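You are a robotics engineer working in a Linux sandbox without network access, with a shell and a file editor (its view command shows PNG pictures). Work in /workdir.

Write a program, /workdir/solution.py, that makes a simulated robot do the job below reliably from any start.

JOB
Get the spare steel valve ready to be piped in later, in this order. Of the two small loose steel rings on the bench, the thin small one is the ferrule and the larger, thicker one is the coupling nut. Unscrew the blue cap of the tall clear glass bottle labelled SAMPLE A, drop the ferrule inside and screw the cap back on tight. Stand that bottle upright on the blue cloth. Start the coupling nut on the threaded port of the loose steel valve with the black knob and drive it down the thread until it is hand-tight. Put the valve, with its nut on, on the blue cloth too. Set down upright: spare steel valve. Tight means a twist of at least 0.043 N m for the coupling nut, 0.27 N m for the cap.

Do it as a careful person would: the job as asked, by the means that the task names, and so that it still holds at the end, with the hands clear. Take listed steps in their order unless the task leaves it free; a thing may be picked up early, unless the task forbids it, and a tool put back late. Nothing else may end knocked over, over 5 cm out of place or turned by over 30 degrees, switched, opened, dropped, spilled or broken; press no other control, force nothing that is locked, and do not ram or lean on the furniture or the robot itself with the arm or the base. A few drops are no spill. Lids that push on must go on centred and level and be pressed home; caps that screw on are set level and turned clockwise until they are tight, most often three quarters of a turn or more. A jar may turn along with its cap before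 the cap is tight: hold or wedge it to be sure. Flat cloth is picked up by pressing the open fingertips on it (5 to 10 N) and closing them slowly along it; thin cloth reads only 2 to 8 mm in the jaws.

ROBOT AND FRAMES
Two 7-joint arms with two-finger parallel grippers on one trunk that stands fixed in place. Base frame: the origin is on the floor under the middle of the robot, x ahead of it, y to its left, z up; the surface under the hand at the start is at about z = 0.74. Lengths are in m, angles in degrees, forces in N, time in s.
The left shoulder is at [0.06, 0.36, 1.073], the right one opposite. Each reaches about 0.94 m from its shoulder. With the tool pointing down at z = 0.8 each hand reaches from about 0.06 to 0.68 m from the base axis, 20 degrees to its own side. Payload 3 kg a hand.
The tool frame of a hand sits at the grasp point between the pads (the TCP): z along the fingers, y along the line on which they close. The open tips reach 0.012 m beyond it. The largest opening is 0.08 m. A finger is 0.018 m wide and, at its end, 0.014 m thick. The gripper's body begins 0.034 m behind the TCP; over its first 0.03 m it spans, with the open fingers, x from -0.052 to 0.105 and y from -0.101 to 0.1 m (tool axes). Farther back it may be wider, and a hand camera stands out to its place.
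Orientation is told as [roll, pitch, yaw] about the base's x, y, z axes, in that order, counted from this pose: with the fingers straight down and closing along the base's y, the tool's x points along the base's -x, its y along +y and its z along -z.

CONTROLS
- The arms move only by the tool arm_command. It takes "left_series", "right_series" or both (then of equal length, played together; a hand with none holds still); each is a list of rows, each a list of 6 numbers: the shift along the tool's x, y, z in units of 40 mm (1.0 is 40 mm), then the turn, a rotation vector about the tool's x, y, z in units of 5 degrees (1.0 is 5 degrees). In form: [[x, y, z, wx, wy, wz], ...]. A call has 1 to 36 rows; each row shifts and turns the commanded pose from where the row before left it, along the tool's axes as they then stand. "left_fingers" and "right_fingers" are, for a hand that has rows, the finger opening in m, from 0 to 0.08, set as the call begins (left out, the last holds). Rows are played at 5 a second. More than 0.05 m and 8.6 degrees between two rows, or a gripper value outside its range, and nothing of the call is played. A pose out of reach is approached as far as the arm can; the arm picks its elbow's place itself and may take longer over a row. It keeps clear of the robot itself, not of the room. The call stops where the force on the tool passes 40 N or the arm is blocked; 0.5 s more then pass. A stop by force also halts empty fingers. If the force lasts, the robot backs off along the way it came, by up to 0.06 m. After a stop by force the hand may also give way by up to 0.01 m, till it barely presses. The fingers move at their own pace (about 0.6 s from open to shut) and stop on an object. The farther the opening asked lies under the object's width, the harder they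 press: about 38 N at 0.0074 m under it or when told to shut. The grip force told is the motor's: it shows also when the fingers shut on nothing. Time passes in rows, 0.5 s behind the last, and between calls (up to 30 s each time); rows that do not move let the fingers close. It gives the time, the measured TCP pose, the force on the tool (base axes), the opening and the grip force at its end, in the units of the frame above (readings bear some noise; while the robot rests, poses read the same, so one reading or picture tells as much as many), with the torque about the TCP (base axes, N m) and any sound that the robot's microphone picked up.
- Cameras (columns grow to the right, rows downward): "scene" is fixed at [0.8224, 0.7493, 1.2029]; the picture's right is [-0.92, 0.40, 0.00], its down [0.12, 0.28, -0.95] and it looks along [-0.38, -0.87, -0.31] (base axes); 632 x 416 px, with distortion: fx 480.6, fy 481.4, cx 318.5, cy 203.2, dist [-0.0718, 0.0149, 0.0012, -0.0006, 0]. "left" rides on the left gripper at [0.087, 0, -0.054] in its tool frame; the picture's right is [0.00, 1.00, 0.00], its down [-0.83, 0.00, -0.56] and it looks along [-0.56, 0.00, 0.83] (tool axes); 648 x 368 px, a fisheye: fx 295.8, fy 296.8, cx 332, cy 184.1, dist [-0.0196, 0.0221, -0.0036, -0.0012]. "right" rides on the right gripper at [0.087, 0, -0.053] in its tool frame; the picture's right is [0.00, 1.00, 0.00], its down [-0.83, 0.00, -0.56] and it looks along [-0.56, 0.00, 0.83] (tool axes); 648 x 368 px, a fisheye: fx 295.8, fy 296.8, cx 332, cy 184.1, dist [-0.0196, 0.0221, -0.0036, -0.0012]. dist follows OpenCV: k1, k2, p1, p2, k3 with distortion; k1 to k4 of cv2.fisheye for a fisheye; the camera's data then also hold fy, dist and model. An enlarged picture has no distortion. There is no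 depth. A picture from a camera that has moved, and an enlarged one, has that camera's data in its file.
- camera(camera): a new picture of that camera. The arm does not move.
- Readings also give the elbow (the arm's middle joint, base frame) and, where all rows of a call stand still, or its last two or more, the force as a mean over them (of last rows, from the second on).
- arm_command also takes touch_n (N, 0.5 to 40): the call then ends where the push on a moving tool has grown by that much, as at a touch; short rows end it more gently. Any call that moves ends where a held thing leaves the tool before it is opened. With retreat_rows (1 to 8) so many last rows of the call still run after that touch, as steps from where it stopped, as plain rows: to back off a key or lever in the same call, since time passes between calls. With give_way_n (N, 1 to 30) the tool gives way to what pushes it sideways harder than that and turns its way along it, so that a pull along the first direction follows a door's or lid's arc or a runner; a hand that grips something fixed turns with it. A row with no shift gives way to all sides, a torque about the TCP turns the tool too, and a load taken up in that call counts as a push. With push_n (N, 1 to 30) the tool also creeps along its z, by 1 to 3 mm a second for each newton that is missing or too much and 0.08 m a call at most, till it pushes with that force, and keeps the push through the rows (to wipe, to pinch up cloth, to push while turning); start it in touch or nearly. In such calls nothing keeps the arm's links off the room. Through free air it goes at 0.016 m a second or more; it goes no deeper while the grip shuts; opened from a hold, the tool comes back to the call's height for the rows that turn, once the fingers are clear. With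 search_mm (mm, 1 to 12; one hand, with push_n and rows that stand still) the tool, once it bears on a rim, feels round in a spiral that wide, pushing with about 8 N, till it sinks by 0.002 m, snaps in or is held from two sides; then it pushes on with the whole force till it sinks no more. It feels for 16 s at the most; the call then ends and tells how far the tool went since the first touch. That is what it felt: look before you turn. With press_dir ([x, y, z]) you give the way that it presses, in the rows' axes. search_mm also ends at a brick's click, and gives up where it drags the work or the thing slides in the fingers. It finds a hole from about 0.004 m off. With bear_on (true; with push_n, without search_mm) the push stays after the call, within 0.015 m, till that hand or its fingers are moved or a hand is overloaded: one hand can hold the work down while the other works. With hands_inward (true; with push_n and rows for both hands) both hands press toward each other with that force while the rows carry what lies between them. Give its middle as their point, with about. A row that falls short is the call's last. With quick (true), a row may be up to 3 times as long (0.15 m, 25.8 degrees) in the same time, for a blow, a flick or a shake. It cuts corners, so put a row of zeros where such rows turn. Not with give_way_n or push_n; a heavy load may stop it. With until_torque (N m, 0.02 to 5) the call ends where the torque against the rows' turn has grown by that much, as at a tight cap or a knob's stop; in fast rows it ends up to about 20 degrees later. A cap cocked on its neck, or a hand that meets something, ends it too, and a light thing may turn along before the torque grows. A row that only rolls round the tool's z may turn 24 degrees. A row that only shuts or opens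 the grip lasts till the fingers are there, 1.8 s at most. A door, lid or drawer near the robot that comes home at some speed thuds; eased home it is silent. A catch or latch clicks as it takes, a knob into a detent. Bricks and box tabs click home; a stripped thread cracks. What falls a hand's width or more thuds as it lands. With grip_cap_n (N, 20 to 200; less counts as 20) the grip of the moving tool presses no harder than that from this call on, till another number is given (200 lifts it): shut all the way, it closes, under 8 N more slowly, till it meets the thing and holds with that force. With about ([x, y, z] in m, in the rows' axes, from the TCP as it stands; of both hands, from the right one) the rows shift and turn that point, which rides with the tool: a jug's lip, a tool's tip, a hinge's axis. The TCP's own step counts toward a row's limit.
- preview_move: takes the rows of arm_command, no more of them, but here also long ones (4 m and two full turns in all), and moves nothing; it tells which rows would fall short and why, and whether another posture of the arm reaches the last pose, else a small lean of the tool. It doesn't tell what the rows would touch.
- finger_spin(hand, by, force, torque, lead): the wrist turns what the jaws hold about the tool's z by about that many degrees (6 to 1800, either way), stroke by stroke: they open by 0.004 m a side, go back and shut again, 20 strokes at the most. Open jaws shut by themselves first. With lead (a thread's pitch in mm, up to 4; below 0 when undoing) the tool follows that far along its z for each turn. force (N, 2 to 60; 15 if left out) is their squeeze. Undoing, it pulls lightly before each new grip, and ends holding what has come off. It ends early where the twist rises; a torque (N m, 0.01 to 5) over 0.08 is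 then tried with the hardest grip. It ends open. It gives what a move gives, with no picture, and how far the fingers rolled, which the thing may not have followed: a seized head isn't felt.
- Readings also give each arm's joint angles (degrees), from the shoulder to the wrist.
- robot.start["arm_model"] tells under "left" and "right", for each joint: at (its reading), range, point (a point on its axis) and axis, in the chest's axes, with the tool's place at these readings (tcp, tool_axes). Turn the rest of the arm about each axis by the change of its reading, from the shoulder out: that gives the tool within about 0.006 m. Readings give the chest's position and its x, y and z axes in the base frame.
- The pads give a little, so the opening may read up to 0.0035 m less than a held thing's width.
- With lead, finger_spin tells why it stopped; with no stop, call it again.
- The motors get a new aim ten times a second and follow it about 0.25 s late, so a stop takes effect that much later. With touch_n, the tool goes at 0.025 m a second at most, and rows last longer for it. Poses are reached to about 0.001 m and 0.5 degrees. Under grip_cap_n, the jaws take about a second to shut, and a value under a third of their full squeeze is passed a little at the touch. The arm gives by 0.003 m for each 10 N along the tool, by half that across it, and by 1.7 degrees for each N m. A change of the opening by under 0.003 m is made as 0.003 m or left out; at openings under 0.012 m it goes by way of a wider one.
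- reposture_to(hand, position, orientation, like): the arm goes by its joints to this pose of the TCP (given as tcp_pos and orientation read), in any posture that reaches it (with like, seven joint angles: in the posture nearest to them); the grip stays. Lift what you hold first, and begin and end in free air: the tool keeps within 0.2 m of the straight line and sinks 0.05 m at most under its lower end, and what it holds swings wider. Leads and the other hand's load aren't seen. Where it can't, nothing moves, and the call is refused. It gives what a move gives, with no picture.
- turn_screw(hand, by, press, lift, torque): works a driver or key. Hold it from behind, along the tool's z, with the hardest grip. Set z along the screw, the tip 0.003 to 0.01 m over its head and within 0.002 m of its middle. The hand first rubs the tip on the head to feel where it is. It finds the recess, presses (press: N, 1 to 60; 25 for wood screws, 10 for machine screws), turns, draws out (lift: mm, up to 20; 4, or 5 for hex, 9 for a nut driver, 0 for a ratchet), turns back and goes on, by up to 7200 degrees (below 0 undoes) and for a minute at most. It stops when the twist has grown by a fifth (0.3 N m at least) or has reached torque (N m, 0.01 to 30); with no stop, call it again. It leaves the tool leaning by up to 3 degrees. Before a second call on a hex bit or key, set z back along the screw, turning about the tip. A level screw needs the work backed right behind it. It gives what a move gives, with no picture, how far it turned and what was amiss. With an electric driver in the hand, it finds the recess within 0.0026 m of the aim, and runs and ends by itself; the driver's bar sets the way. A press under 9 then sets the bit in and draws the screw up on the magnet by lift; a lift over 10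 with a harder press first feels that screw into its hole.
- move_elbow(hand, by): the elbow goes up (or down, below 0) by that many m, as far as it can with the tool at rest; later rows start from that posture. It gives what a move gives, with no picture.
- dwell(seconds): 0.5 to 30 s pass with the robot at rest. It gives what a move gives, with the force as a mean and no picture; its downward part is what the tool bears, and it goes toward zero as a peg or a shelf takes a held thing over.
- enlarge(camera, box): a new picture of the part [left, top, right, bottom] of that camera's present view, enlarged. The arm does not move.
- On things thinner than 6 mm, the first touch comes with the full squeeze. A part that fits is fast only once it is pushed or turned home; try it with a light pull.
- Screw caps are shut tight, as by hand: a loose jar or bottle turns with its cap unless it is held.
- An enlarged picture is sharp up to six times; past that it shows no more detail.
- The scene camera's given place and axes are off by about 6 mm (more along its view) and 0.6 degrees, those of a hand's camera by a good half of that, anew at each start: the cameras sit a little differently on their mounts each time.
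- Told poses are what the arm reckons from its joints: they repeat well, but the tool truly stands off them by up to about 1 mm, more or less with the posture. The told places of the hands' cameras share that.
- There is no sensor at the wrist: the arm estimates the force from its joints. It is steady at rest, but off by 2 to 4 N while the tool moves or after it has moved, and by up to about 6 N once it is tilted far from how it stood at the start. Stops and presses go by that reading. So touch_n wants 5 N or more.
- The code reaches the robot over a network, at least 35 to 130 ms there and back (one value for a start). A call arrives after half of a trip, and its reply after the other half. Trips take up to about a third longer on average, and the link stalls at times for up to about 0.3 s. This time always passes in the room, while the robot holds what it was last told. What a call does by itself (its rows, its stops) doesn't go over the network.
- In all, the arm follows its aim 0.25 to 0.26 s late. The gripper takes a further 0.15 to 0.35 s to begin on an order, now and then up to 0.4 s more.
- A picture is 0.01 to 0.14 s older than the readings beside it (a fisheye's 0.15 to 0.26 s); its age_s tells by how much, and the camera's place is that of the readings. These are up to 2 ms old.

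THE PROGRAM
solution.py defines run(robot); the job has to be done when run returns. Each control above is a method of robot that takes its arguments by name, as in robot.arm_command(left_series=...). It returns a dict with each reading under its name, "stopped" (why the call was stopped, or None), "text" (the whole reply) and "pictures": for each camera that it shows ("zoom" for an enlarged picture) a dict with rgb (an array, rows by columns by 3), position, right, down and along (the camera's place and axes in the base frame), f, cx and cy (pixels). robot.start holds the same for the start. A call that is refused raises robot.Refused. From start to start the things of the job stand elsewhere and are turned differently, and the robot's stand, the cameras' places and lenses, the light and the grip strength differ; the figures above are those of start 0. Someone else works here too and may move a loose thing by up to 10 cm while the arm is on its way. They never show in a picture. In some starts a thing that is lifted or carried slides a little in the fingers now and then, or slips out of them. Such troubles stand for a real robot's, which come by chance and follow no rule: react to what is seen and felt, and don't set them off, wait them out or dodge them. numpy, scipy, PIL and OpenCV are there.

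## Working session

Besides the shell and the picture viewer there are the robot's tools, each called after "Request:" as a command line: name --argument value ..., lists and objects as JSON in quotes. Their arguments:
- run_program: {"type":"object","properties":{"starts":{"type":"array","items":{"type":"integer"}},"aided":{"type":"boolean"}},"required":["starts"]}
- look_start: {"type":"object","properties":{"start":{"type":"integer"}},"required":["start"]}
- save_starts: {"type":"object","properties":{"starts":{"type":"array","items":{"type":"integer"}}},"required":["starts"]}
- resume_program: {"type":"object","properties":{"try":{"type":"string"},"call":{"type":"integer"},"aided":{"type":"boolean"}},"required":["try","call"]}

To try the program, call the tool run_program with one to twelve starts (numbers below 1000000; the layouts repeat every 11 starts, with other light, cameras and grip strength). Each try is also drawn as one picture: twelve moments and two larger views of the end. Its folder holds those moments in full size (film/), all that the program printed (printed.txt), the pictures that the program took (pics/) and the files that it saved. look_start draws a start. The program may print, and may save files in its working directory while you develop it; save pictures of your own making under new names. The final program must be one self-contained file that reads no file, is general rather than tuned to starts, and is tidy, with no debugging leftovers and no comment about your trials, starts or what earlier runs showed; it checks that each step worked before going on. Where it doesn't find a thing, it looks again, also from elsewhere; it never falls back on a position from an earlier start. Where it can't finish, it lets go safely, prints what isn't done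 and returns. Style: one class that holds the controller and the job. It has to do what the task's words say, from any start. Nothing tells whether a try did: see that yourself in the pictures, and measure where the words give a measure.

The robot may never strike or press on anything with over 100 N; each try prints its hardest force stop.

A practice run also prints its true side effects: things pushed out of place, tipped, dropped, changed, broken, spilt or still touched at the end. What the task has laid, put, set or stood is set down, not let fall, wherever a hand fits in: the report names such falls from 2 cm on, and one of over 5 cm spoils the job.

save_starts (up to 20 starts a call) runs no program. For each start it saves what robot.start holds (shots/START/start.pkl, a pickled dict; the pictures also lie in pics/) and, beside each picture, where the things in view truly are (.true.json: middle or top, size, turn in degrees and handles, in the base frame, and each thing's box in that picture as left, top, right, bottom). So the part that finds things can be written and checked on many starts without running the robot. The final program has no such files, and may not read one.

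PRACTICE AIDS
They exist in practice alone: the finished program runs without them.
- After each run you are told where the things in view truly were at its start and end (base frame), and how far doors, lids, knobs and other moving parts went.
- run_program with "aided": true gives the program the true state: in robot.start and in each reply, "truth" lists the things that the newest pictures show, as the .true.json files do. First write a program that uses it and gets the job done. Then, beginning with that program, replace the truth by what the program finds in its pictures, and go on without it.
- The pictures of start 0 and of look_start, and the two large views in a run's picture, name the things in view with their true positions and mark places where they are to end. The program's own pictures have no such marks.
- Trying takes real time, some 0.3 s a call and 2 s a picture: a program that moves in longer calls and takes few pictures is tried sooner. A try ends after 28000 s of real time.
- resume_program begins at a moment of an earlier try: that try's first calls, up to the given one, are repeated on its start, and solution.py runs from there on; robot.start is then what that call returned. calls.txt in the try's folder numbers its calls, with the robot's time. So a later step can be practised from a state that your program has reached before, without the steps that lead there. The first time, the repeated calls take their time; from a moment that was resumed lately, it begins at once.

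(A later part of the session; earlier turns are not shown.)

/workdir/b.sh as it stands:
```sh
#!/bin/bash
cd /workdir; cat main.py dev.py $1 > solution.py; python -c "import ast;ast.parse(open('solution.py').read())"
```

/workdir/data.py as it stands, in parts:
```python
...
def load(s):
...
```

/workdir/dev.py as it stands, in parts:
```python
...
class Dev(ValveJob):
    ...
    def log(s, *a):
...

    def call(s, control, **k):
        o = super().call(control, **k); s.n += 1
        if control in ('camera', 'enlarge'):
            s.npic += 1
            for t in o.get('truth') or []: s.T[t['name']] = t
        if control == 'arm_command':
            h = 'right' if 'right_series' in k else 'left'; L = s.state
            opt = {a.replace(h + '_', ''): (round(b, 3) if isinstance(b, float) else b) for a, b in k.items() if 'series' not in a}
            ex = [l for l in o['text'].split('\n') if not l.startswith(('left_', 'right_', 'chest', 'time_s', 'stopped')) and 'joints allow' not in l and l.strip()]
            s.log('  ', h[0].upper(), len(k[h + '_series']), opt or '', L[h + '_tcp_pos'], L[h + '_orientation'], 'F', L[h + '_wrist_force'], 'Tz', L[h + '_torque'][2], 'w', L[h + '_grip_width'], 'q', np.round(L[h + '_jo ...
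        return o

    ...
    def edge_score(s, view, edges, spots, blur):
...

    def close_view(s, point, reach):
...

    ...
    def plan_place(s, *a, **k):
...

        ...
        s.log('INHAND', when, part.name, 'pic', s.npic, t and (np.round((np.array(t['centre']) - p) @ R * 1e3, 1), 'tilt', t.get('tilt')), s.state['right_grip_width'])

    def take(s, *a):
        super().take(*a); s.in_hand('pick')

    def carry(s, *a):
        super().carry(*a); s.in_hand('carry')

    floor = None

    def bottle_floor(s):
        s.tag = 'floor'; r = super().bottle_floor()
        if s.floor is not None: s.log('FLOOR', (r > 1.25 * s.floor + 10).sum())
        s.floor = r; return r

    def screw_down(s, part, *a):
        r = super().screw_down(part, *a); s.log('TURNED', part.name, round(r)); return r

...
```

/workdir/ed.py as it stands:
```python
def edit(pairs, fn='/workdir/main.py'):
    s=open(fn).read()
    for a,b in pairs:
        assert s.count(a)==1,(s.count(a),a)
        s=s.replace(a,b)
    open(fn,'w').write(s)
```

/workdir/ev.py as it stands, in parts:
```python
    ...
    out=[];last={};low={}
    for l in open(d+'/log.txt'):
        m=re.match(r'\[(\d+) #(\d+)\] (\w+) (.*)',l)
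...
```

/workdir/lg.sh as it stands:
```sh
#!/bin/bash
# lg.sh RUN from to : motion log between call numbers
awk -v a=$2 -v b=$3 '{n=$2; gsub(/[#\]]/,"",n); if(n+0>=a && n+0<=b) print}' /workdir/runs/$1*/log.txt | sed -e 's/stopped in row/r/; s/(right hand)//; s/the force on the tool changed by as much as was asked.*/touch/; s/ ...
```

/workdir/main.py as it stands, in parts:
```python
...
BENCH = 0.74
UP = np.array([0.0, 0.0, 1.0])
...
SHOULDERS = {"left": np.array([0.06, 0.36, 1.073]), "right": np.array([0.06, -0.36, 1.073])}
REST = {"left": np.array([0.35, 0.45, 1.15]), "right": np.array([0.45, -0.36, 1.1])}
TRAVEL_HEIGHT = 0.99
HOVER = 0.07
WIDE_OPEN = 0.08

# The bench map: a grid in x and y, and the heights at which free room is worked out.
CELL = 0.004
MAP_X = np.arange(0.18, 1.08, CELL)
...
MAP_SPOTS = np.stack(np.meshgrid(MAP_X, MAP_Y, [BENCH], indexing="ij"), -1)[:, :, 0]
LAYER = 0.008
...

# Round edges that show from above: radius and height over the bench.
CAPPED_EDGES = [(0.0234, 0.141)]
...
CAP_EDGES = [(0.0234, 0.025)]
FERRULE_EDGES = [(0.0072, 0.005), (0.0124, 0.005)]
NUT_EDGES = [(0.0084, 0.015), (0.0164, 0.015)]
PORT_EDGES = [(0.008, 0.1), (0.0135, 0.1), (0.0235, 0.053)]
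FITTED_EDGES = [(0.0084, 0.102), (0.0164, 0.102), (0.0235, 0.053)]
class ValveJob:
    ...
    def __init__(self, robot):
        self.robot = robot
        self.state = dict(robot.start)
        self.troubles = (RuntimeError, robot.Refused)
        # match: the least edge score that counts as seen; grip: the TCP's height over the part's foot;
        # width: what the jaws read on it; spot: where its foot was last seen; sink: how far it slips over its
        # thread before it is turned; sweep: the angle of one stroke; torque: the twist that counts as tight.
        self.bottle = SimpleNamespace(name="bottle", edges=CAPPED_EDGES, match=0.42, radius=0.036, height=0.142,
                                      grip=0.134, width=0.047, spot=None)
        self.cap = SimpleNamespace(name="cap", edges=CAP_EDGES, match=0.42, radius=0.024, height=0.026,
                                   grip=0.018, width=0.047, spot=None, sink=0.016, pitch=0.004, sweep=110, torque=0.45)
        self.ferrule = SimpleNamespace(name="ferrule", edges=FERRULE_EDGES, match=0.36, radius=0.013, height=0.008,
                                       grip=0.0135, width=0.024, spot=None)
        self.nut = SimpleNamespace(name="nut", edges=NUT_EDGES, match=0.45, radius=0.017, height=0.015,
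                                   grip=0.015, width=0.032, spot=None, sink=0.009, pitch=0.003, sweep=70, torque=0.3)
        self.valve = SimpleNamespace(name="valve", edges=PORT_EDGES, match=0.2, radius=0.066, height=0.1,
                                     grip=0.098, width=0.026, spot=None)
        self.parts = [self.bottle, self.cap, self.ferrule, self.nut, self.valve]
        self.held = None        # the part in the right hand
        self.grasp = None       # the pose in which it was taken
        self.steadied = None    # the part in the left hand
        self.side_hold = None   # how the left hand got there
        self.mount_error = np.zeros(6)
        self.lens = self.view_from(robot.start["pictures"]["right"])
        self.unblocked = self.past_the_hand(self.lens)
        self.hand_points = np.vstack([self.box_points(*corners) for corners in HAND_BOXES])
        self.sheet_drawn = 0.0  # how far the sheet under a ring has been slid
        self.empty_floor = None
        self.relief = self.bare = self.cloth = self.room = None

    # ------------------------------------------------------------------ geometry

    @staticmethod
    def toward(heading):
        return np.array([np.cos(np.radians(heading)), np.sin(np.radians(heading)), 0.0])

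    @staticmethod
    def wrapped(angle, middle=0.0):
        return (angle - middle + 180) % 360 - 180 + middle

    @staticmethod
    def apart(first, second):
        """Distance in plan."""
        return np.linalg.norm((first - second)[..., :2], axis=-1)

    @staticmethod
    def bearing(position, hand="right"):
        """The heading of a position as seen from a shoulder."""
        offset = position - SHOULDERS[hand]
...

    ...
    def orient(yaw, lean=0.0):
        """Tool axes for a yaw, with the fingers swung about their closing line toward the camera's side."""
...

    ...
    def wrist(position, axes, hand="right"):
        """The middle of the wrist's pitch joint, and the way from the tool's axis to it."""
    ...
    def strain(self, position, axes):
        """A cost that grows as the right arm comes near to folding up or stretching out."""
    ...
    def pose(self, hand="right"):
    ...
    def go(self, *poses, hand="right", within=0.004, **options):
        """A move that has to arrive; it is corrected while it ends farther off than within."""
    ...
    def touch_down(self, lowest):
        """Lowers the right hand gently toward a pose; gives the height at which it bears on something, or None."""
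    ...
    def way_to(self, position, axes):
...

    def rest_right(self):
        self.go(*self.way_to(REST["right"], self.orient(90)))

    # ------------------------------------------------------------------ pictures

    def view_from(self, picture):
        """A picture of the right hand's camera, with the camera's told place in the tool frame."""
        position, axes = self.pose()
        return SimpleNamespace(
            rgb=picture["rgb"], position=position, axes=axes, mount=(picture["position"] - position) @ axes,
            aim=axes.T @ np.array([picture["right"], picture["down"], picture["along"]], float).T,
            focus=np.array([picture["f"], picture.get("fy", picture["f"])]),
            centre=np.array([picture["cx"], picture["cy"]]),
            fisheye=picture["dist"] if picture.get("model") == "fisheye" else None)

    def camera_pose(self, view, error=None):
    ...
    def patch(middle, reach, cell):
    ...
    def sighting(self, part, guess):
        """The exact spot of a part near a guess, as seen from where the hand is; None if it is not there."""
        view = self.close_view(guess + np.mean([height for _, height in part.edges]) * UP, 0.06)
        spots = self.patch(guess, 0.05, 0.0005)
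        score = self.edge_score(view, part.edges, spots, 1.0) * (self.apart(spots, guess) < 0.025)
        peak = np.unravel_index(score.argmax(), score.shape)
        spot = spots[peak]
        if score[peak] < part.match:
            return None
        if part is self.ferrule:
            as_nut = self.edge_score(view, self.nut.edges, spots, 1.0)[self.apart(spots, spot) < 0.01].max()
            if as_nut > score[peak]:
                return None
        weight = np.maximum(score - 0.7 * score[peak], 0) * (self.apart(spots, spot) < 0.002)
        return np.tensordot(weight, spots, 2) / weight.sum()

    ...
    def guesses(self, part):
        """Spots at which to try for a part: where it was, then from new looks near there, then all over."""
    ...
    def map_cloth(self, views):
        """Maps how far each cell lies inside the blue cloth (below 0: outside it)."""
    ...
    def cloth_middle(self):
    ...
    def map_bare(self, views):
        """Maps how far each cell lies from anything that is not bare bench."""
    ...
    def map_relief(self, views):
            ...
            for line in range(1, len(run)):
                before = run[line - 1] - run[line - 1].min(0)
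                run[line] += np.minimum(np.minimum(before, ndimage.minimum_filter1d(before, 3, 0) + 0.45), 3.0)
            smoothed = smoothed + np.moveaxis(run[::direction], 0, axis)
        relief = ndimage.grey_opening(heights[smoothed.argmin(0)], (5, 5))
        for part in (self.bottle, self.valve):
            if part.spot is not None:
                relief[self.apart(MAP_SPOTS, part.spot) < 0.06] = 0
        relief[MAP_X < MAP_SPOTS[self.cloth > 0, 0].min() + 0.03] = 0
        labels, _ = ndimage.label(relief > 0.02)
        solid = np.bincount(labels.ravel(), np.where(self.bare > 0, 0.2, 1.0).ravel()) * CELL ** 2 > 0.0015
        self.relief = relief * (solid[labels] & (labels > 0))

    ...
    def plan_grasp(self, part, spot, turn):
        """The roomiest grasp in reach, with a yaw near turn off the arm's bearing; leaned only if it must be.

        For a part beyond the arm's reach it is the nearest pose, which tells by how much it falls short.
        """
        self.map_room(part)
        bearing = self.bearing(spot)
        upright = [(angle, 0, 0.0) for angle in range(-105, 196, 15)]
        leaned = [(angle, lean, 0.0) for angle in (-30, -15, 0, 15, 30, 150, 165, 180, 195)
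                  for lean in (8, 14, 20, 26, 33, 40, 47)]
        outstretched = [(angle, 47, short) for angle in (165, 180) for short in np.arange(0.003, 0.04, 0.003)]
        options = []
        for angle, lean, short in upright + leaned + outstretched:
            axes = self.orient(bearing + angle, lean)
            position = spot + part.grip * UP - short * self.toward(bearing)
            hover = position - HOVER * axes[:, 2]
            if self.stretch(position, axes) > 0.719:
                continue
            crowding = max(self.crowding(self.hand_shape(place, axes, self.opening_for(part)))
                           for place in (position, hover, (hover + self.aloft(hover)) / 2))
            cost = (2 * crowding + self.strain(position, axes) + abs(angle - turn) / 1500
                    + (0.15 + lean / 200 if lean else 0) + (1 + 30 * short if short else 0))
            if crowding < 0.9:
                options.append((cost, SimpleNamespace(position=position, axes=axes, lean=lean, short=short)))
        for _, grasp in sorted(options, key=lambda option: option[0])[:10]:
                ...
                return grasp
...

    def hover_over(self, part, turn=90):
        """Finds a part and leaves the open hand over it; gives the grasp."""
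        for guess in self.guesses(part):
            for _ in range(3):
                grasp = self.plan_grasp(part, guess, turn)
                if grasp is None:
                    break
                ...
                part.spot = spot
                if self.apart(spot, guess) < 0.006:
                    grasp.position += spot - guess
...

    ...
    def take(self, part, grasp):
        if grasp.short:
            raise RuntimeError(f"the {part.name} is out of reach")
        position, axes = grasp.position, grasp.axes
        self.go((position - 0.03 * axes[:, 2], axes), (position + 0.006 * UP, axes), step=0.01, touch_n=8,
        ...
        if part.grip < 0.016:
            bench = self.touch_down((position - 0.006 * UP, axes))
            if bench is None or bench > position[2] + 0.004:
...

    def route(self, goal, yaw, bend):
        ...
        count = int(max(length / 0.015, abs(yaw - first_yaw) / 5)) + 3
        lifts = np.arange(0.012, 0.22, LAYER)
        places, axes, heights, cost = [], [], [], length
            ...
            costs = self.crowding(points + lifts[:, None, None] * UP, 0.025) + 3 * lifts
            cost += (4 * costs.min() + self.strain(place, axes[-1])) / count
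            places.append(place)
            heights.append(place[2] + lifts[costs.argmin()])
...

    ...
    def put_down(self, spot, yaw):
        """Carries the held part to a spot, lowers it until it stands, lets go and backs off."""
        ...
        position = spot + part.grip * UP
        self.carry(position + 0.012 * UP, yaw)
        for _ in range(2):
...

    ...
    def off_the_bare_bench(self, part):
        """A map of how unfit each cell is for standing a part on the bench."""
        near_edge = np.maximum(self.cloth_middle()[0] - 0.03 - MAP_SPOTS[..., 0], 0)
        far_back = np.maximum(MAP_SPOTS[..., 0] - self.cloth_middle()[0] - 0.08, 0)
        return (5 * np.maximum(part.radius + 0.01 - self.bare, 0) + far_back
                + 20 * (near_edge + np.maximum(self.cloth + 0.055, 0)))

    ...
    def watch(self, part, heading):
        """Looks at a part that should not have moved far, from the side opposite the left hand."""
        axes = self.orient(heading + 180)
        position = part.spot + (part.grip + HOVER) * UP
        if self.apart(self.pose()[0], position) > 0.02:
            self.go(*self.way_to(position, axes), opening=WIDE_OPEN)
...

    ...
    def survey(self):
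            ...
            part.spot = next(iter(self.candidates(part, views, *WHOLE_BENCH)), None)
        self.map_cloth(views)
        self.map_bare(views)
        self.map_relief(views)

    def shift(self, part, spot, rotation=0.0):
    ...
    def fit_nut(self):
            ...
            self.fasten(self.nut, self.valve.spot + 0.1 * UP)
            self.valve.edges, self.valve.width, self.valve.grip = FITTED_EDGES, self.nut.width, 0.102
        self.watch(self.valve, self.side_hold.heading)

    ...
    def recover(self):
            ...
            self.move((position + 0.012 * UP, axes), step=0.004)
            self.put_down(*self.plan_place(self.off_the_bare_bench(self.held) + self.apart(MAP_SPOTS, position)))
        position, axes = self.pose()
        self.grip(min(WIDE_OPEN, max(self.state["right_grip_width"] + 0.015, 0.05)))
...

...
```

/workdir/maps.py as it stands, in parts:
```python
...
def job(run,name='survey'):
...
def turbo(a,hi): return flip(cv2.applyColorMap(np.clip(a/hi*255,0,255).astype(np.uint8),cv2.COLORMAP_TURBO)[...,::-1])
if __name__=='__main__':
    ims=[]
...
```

View /workdir/v/s.png

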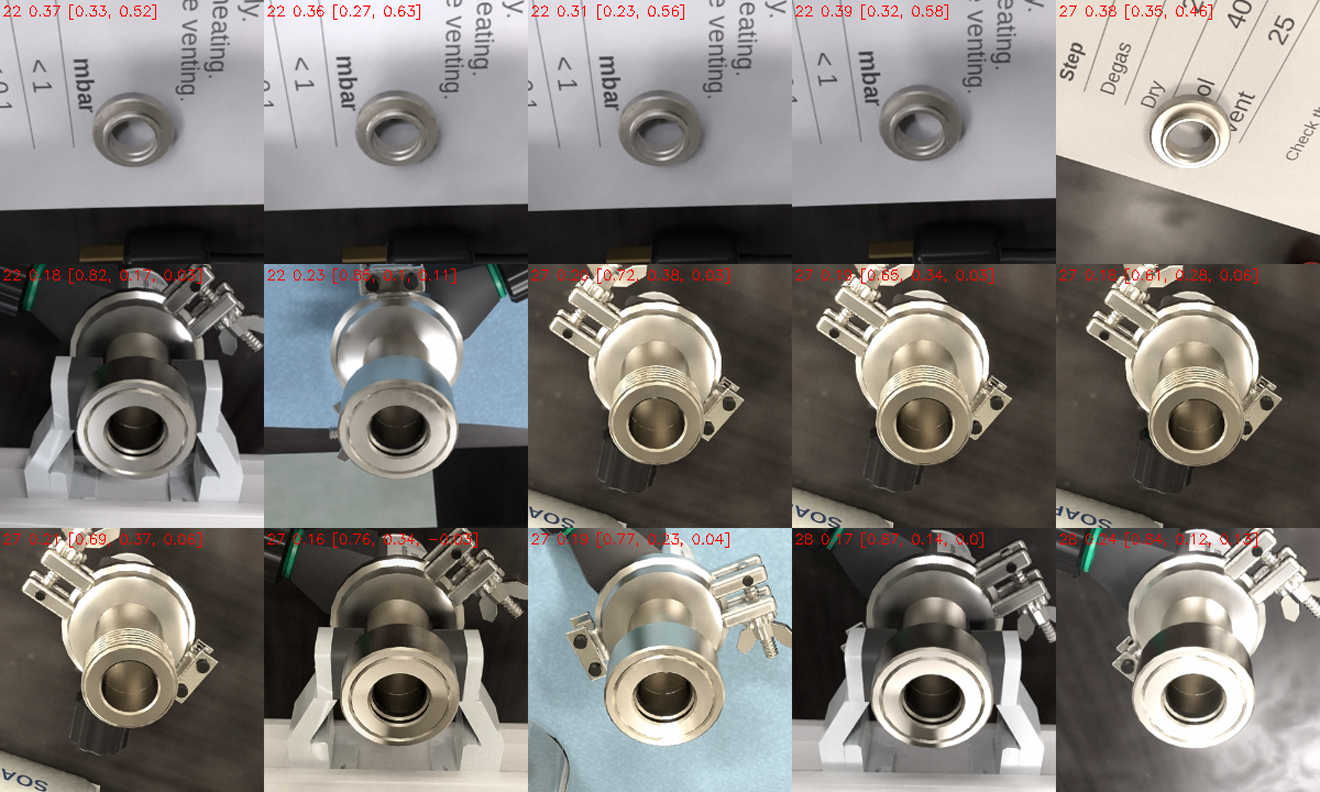

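```bash
cd /workdir && cat > t7.py <<'E'
from maps import *
import re
from multiprocessing import Pool
D={'ferrule':[],'port':[],'fitted':[],'nut':[]}
for d in sorted(glob.glob('runs/026_start*')+glob.glob('runs/024_start*')):
    run=d[5:]; j=job(run); st=[s for s in pickle.load(open(f'{d}/store.pkl','rb')) if re.match(r'(ferrule|valve|nut|cap|bottle)\d',s[0])]
    L=[]; fitted=False
    for l in open(d+'/log.txt'):
        if 'TURNED nut' in l: fitted=True
        if '] SIGHT' in l: L.append((l,fitted))
    assert len(L)==len(st)
    for (l,f),(tag,pt,v) in zip(L,st):
        m=re.search(r'true \((\[[^]]*\])',l)
        if not m: continue
        t=np.array(eval(m.group(1)))
        k={'f':'ferrule','n':'nut','v':'fitted' if f else 'port'}.get(tag[0])
        if k and np.hypot(*(t-pt)[:2])<.012: D[k].append((j,v,t,run))
print({k:len(v) for k,v in D.items()})
def ev(k,edges):
    R=[]
    for j,v,t,run in D[k]:
        spots=j.patch(t,.03,.0005); sc=j.edge_score(v,edges,spots,1.0)*(j.apart(spots,t)<.006); pk=np.unravel_index(sc.argmax(),sc.shape)
        R.append([sc.max(),*((spots[pk]-t)@v.axes)[:2]*1e3])
    R=np.array(R); return f'{k} {edges} mean {R[:,0].mean():.2f} min {R[:,0].min():.2f} off {R[:,1:].mean(0).round(1)} sd {R[:,1:].std(0).round(1)}'
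if __name__=='__main__':
    J=[('ferrule',FERRULE_EDGES)]+[('ferrule',[(r1,h1),(r2,h2)]) for r1 in (.0072,.0076) for h1 in (.007,.008) for r2,h2 in ((.0124,.003),(.0124,.0015),(.0121,.003))]+[('ferrule',[(r,.008)]) for r in (.0068,.0072,.0076,.008,.0085,.009,.0095)]
    J+=[('port',PORT_EDGES),('port',PORT_EDGES[:2])]+[('port',[(.008,.1),(r,.1)]) for r in (.0122,.0126,.013)]+[('fitted',FITTED_EDGES),('fitted',FITTED_EDGES[:2]),('nut',NUT_EDGES)]
    with Pool(4) as p: print('\n'.join(p.starmap(ev,J)))
E
nproc; python t7.py
```

```text
2
{'ferrule': 33, 'port': 74, 'fitted': 37, 'nut': 40}
ferrule [(0.0072, 0.005), (0.0124, 0.005)] mean 0.45 min 0.32 off [-0.2  0.9] sd [1.6 0.8]
ferrule [(0.0072, 0.007), (0.0124, 0.003)] mean 0.55 min 0.35 off [-1.6  0.8] sd [1.2 0.9]
ferrule [(0.0072, 0.007), (0.0124, 0.0015)] mean 0.51 min 0.34 off [-1.6  0.8] sd [1.4 0.9]
ferrule [(0.0072, 0.007), (0.0121, 0.003)] mean 0.56 min 0.34 off [-1.7  0.8] sd [1.1 0.8]
ferrule [(0.0072, 0.008), (0.0124, 0.003)] mean 0.52 min 0.35 off [-1.   0.8] sd [1.4 0.8]
ferrule [(0.0072, 0.008), (0.0124, 0.0015)] mean 0.52 min 0.35 off [-1.1  0.9] sd [1.5 1. ]
ferrule [(0.0072, 0.008), (0.0121, 0.003)] mean 0.53 min 0.35 off [-1.1  0.8] sd [1.3 0.9]
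ferrule [(0.0076, 0.007), (0.0124, 0.003)] mean 0.58 min 0.37 off [-1.5  0.7] sd [1.  0.7]
ferrule [(0.0076, 0.007), (0.0124, 0.0015)] mean 0.55 min 0.40 off [-1.6  0.6] sd [1.4 0.7]
ferrule [(0.0076, 0.007), (0.0121, 0.003)] mean 0.60 min 0.39 off [-1.8  0.7] sd [0.8 0.7]
ferrule [(0.0076, 0.008), (0.0124, 0.003)] mean 0.56 min 0.40 off [-0.8  0.7] sd [1.4 0.8]
ferrule [(0.0076, 0.008), (0.0124, 0.0015)] mean 0.54 min 0.39 off [-1.   0.7] sd [1.5 0.8]
ferrule [(0.0076, 0.008), (0.0121, 0.003)] mean 0.56 min 0.38 off [-1.   0.6] sd [1.3 0.7]
ferrule [(0.0068, 0.008)] mean 0.52 min 0.30 off [-0.8  1.2] sd [1.4 1. ]
ferrule [(0.0072, 0.008)] mean 0.64 min 0.34 off [-0.9  0.9] sd [1.2 0.9]
ferrule [(0.0076, 0.008)] mean 0.69 min 0.45 off [-0.8  0.9] sd [1.2 1. ]
ferrule [(0.008, 0.008)] mean 0.67 min 0.51 off [-0.7  0.8] sd [1.2 0.9]
ferrule [(0.0085, 0.008)] mean 0.67 min 0.50 off [-0.8  0.9] sd [1.4 0.9]
ferrule [(0.009, 0.008)] mean 0.69 min 0.51 off [0.1 0.6] sd [2.1 0.8]
ferrule [(0.0095, 0.008)] mean 0.70 min 0.51 off [0.6 0.2] sd [1.7 1.2]
port [(0.008, 0.1), (0.0135, 0.1), (0.0235, 0.053)] mean 0.39 min 0.19 off [-5.  -0.1] sd [6.5 1.9]
port [(0.008, 0.1), (0.0135, 0.1)] mean 0.67 min 0.39 off [-4.8  0.1] sd [6.5 1.8]
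port [(0.008, 0.1), (0.0122, 0.1)] mean 0.64 min 0.37 off [-5.3  0.1] sd [6.5 1.7]
port [(0.008, 0.1), (0.0126, 0.1)] mean 0.65 min 0.44 off [-4.9  0.2] sd [6.6 1.7]
port [(0.008, 0.1), (0.013, 0.1)] mean 0.68 min 0.43 off [-4.6  0.1] sd [6.7 1.8]
fitted [(0.0084, 0.102), (0.0164, 0.102), (0.0235, 0.053)] mean 0.33 min 0.22 off [-1.7 -1.2] sd [1.8 1. ]
fitted [(0.0084, 0.102), (0.0164, 0.102)] mean 0.77 min 0.59 off [-1.7 -1.2] sd [1.9 1. ]
nut [(0.0084, 0.015), (0.0164, 0.015)] mean 0.73 min 0.49 off [-1.8  0.6] sd [2.6 0.7]
```

```bash
cd /workdir && cat > t6.py <<'E'
from maps import *
import re
from multiprocessing import Pool
NEW=[(0.0078, 0.0075), (0.0122, 0.003)]
def one(run):
    j=job(run); out=run
    for nm,edges,part in (('fo',FERRULE_EDGES,j.ferrule),('fn',NEW,j.ferrule),('v',PORT_EDGES,j.valve)):
        spots=j.patch(np.array([.62,-.18]),.44,.001 if nm!='v' else .0015); best=np.zeros((3,*spots.shape[:2]),np.float32)
        for v in j.views: best=np.sort([*best,j.edge_score(v,edges,spots,.7)],0)[1:]
        sc=best.mean(0); sc[j.apart(spots,SHOULDERS['right'])>.93]=0
        if nm!='v': sc[j.apart(spots,j.nut.spot)<.017]=0; sc[j.apart(spots,j.valve.spot)<.03]=0
        near=j.apart(spots,part.spot)<.025; out+=f' {nm} {sc[near].max():.2f}/{sc[~near].max():.2f}'
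    neg={'f':0,'v':0}
    for tag,pt,v in pickle.load(open(f'runs/{run}/store.pkl','rb')):
        for k,e in (('f',NEW),('v',PORT_EDGES[:2])):
            if tag and tag[0]!=k and not tag.startswith(('hand','floor','knob')) and tag[0]!='n' and tag!='bottle2':
                p=j.camera_pose(v)[0]; g=p+(pt-p)*((BENCH+e[0][1])-p[2])/(pt-p)[2]
                neg[k]=max(neg[k],j.edge_score(v,e,j.patch(g,.05,.0005),1.0).max())
    return out+f' neg f {neg["f"]:.2f} v {neg["v"]:.2f}'
if __name__=='__main__':
    with Pool(2) as p: print('\n'.join(p.map(one,[d[5:] for d in sorted(glob.glob('runs/026_start*'))])))
E
time python t6.py
```

```text
026_start22 fo 0.31/0.19 fn 0.38/0.21 v 0.43/0.08 neg f 0.29 v 0.27
026_start23 fo 0.38/0.20 fn 0.37/0.20 v 0.38/0.10 neg f 0.27 v 0.12
026_start24 fo 0.37/0.26 fn 0.39/0.24 v 0.40/0.09 neg f 0.27 v 0.20
026_start25 fo 0.31/0.26 fn 0.36/0.24 v 0.42/0.11 neg f 0.25 v 0.15
026_start26 fo 0.32/0.18 fn 0.39/0.17 v 0.32/0.10 neg f 0.24 v 0.11
026_start27 fo 0.26/0.23 fn 0.35/0.23 v 0.41/0.09 neg f 0.23 v 0.25
026_start28 fo 0.28/0.24 fn 0.32/0.24 v 0.47/0.08 neg f 0.30 v 0.12
026_start29 fo 0.39/0.27 fn 0.43/0.19 v 0.45/0.11 neg f 0.27 v 0.12
026_start30 fo 0.33/0.24 fn 0.38/0.21 v 0.32/0.07 neg f 0.14 v 0.19
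026_start31 fo 0.30/0.18 fn 0.34/0.16 v 0.22/0.08 neg f 0.12 v 0.19
026_start32 fo 0.24/0.22 fn 0.27/0.25 v 0.34/0.06 neg f 0.21 v 0.14
real	1m59.407s
user	3m35.188s
sys	0m5.594s
```

```bash
cd /workdir && cat > e3.py <<'E'
from ed import edit
edit([
("FERRULE_EDGES = [(0.0072, 0.005), (0.0124, 0.005)]", "FERRULE_EDGES = [(0.0078, 0.0075), (0.0122, 0.003)]"),
("# Round edges that show from above: radius and height over the bench.", "# Round edges that show from above: radius and height over the bench. A third one shows only from afar."),
("PORT_EDGES = [(0.008, 0.1), (0.0135, 0.1),", "PORT_EDGES = [(0.008, 0.1), (0.0132, 0.1),"),
("edges=FERRULE_EDGES, match=0.36", "edges=FERRULE_EDGES, match=0.33"),
("edges=PORT_EDGES, match=0.2,", "edges=PORT_EDGES, match=0.33,"),
("edges=NUT_EDGES, match=0.45,", "edges=NUT_EDGES, match=0.38,"),
("""        view = self.close_view(guess + np.mean([height for _, height in part.edges]) * UP, 0.06)
        spots = self.patch(guess, 0.05, 0.0005)
        score = self.edge_score(view, part.edges, spots, 1.0)""", """        view = self.close_view(guess + part.edges[0][1] * UP, 0.06)
        spots = self.patch(guess, 0.05, 0.0005)
        score = self.edge_score(view, part.edges[:2], spots, 1.0)"""),
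("""    def rest_right(self):
        self.go(*self.way_to(REST["right"], self.orient(90)))
""", """    def rest_right(self):
        self.go(*self.way_to(REST["right"], self.orient(90)))

    def elbow_drift(self):
        \"\"\"How far the right elbow has swung out of the upright plane through shoulder and wrist.\"\"\"
        aside = self.toward(self.bearing(self.wrist(*self.pose())[0]) + 90)
        return abs((np.array(self.state["right_elbow"]) - SHOULDERS["right"]) @ aside)

    def straighten(self):
        \"\"\"Puts the right elbow back on top if it has drifted, so that the joints keep their range.\"\"\"
        if self.elbow_drift() > 0.1:
            self.rest_right()
            self.call("reposture_to", hand="right", position=REST["right"].tolist(), orientation=[0, 0, 90],
                      like=REST_JOINTS)
"""),
("""TRAVEL_HEIGHT = 0.99
""", """REST_JOINTS = [0, -28, 0, 143, 0, 66, -90]
TRAVEL_HEIGHT = 0.99
"""),
("""        for guess in self.guesses(part):
            for _ in range(3):
""", """        for guess in self.guesses(part):
            self.straighten()
            for _ in range(3):
"""),
("""        axes = self.orient(heading + 180)
        position = part.spot + (part.grip + HOVER) * UP
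""", """        self.straighten()
        axes = self.orient(heading + 180)
        position = part.spot + (part.grip + HOVER) * UP
"""),
("""        if grasp.short:
            raise RuntimeError(f"the {part.name} is out of reach")
""", """        if grasp.short > PAD_REACH:
            raise RuntimeError(f"the {part.name} is out of reach")
"""),
("""            if grasp.short:
                self.draw_sheet""", """            if grasp.short > PAD_REACH:
                self.draw_sheet"""),
("""WIDE_OPEN = 0.08
""", """WIDE_OPEN = 0.08
PAD_REACH = 0.007  # how far past the TCP the pads of a leaning hand still pinch a ring safely
"""),
("for short in np.arange(0.003, 0.04, 0.003)]", "for short in np.arange(0.002, 0.04, 0.002)]"),
("if self.apart(spot, guess) < 0.006:", "if self.apart(spot, guess) < (0.0015 if grasp.lean > 40 else 0.006):"),
("self.touch_down((position - 0.006 * UP, axes))", "self.touch_down((position - 0.009 * UP, axes))"),
("""    @staticmethod
    def opening_for(part):
        return min(WIDE_OPEN, part.width + 0.028)
""", """    @staticmethod
    def opening_for(part):
        return min(WIDE_OPEN, part.width + 0.028)

    @staticmethod
    def least_lift(part):
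        \"\"\"A low carrying height, at which the fingertips would still pass over the part if it fell.\"\"\"
        return part.height - part.grip + 0.019
"""),
("lifts = np.arange(0.012, 0.22, LAYER)", "lifts = np.arange(self.least_lift(part), 0.22, LAYER)"),
("self.carry(position + 0.012 * UP, yaw)", "self.carry(position + self.least_lift(part) * UP, yaw)"),
("""            cost += (4 * costs.min() + self.strain(place, axes[-1])) / count
""", """            overhang = max(self.front_edge + 0.05 - place[0], 0)
            cost += (4 * costs.min() + self.strain(place, axes[-1]) + 50 * overhang) / count
"""),
("""        relief[MAP_X < MAP_SPOTS[self.cloth > 0, 0].min() + 0.03] = 0
""", """        relief[MAP_X < self.front_edge + 0.03] = 0
"""),
("""        self.map_cloth(views)
        self.map_bare(views)
""", """        self.map_cloth(views)
        self.front_edge = MAP_SPOTS[self.cloth > 0, 0].min()
        self.map_bare(views)
"""),
("""        self.relief = self.bare = self.cloth = self.room = None
""", """        self.front_edge = None  # the x from which on the bench surely bears a part: that of the cloth's near edge
        self.relief = self.bare = self.cloth = self.room = None
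"""),
("""        near_edge = np.maximum(self.cloth_middle()[0] - 0.03 - MAP_SPOTS[..., 0], 0)
        far_back = np.maximum(MAP_SPOTS[..., 0] - self.cloth_middle()[0] - 0.08, 0)
""", """        depth = MAP_SPOTS[..., 0] - self.front_edge
        near_edge, far_back = np.maximum(0.095 - depth, 0), np.maximum(depth - 0.205, 0)
"""),
("""            self.put_down(*self.plan_place(self.off_the_bare_bench(self.held) + self.apart(MAP_SPOTS, position)))
""", """            unwanted = np.minimum(self.off_the_bare_bench(self.held), 0.3) + 2 * self.apart(MAP_SPOTS, position)
            self.put_down(*self.plan_place(unwanted))
"""),
("""            self.valve.edges, self.valve.width, self.valve.grip = FITTED_EDGES, self.nut.width, 0.102
""", """            self.valve.edges, self.valve.width = FITTED_EDGES, self.nut.width
            self.valve.height = self.valve.grip = FITTED_EDGES[0][1]
"""),
])
edit([
("    floor = None\n", "    def straighten(s):\n        if s.elbow_drift() > .1: s.log('STRAIGHT', round(s.elbow_drift(), 3))\n        super().straighten()\n\n    floor = None\n"),
(".astype(int).tolist(), 'STOP '", ".astype(int).tolist(), 'e%.2f' % s.elbow_drift(), 'STOP '"),
],'/workdir/dev.py')
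E
python e3.py && ./b.sh && sed -i 's/s\/, \/,\/g/s\/, \/,\/g; s\/ q \\[[^]]*\\]\/\//' lg.sh && cat lg.sh | tail -1
```

```text
awk -v a=$2 -v b=$3 '{n=$2; gsub(/[#\]]/,"",n); if(n+0>=a && n+0<=b) print}' /workdir/runs/$1*/log.txt | sed -e 's/stopped in row/r/; s/(right hand)//; s/the force on the tool changed by as much as was asked.*/touch/; s/the commanded pose is now.*//; s/, /,/g; s/ q \[[^]]*\]//' | cut -c1-${4:-170}
```

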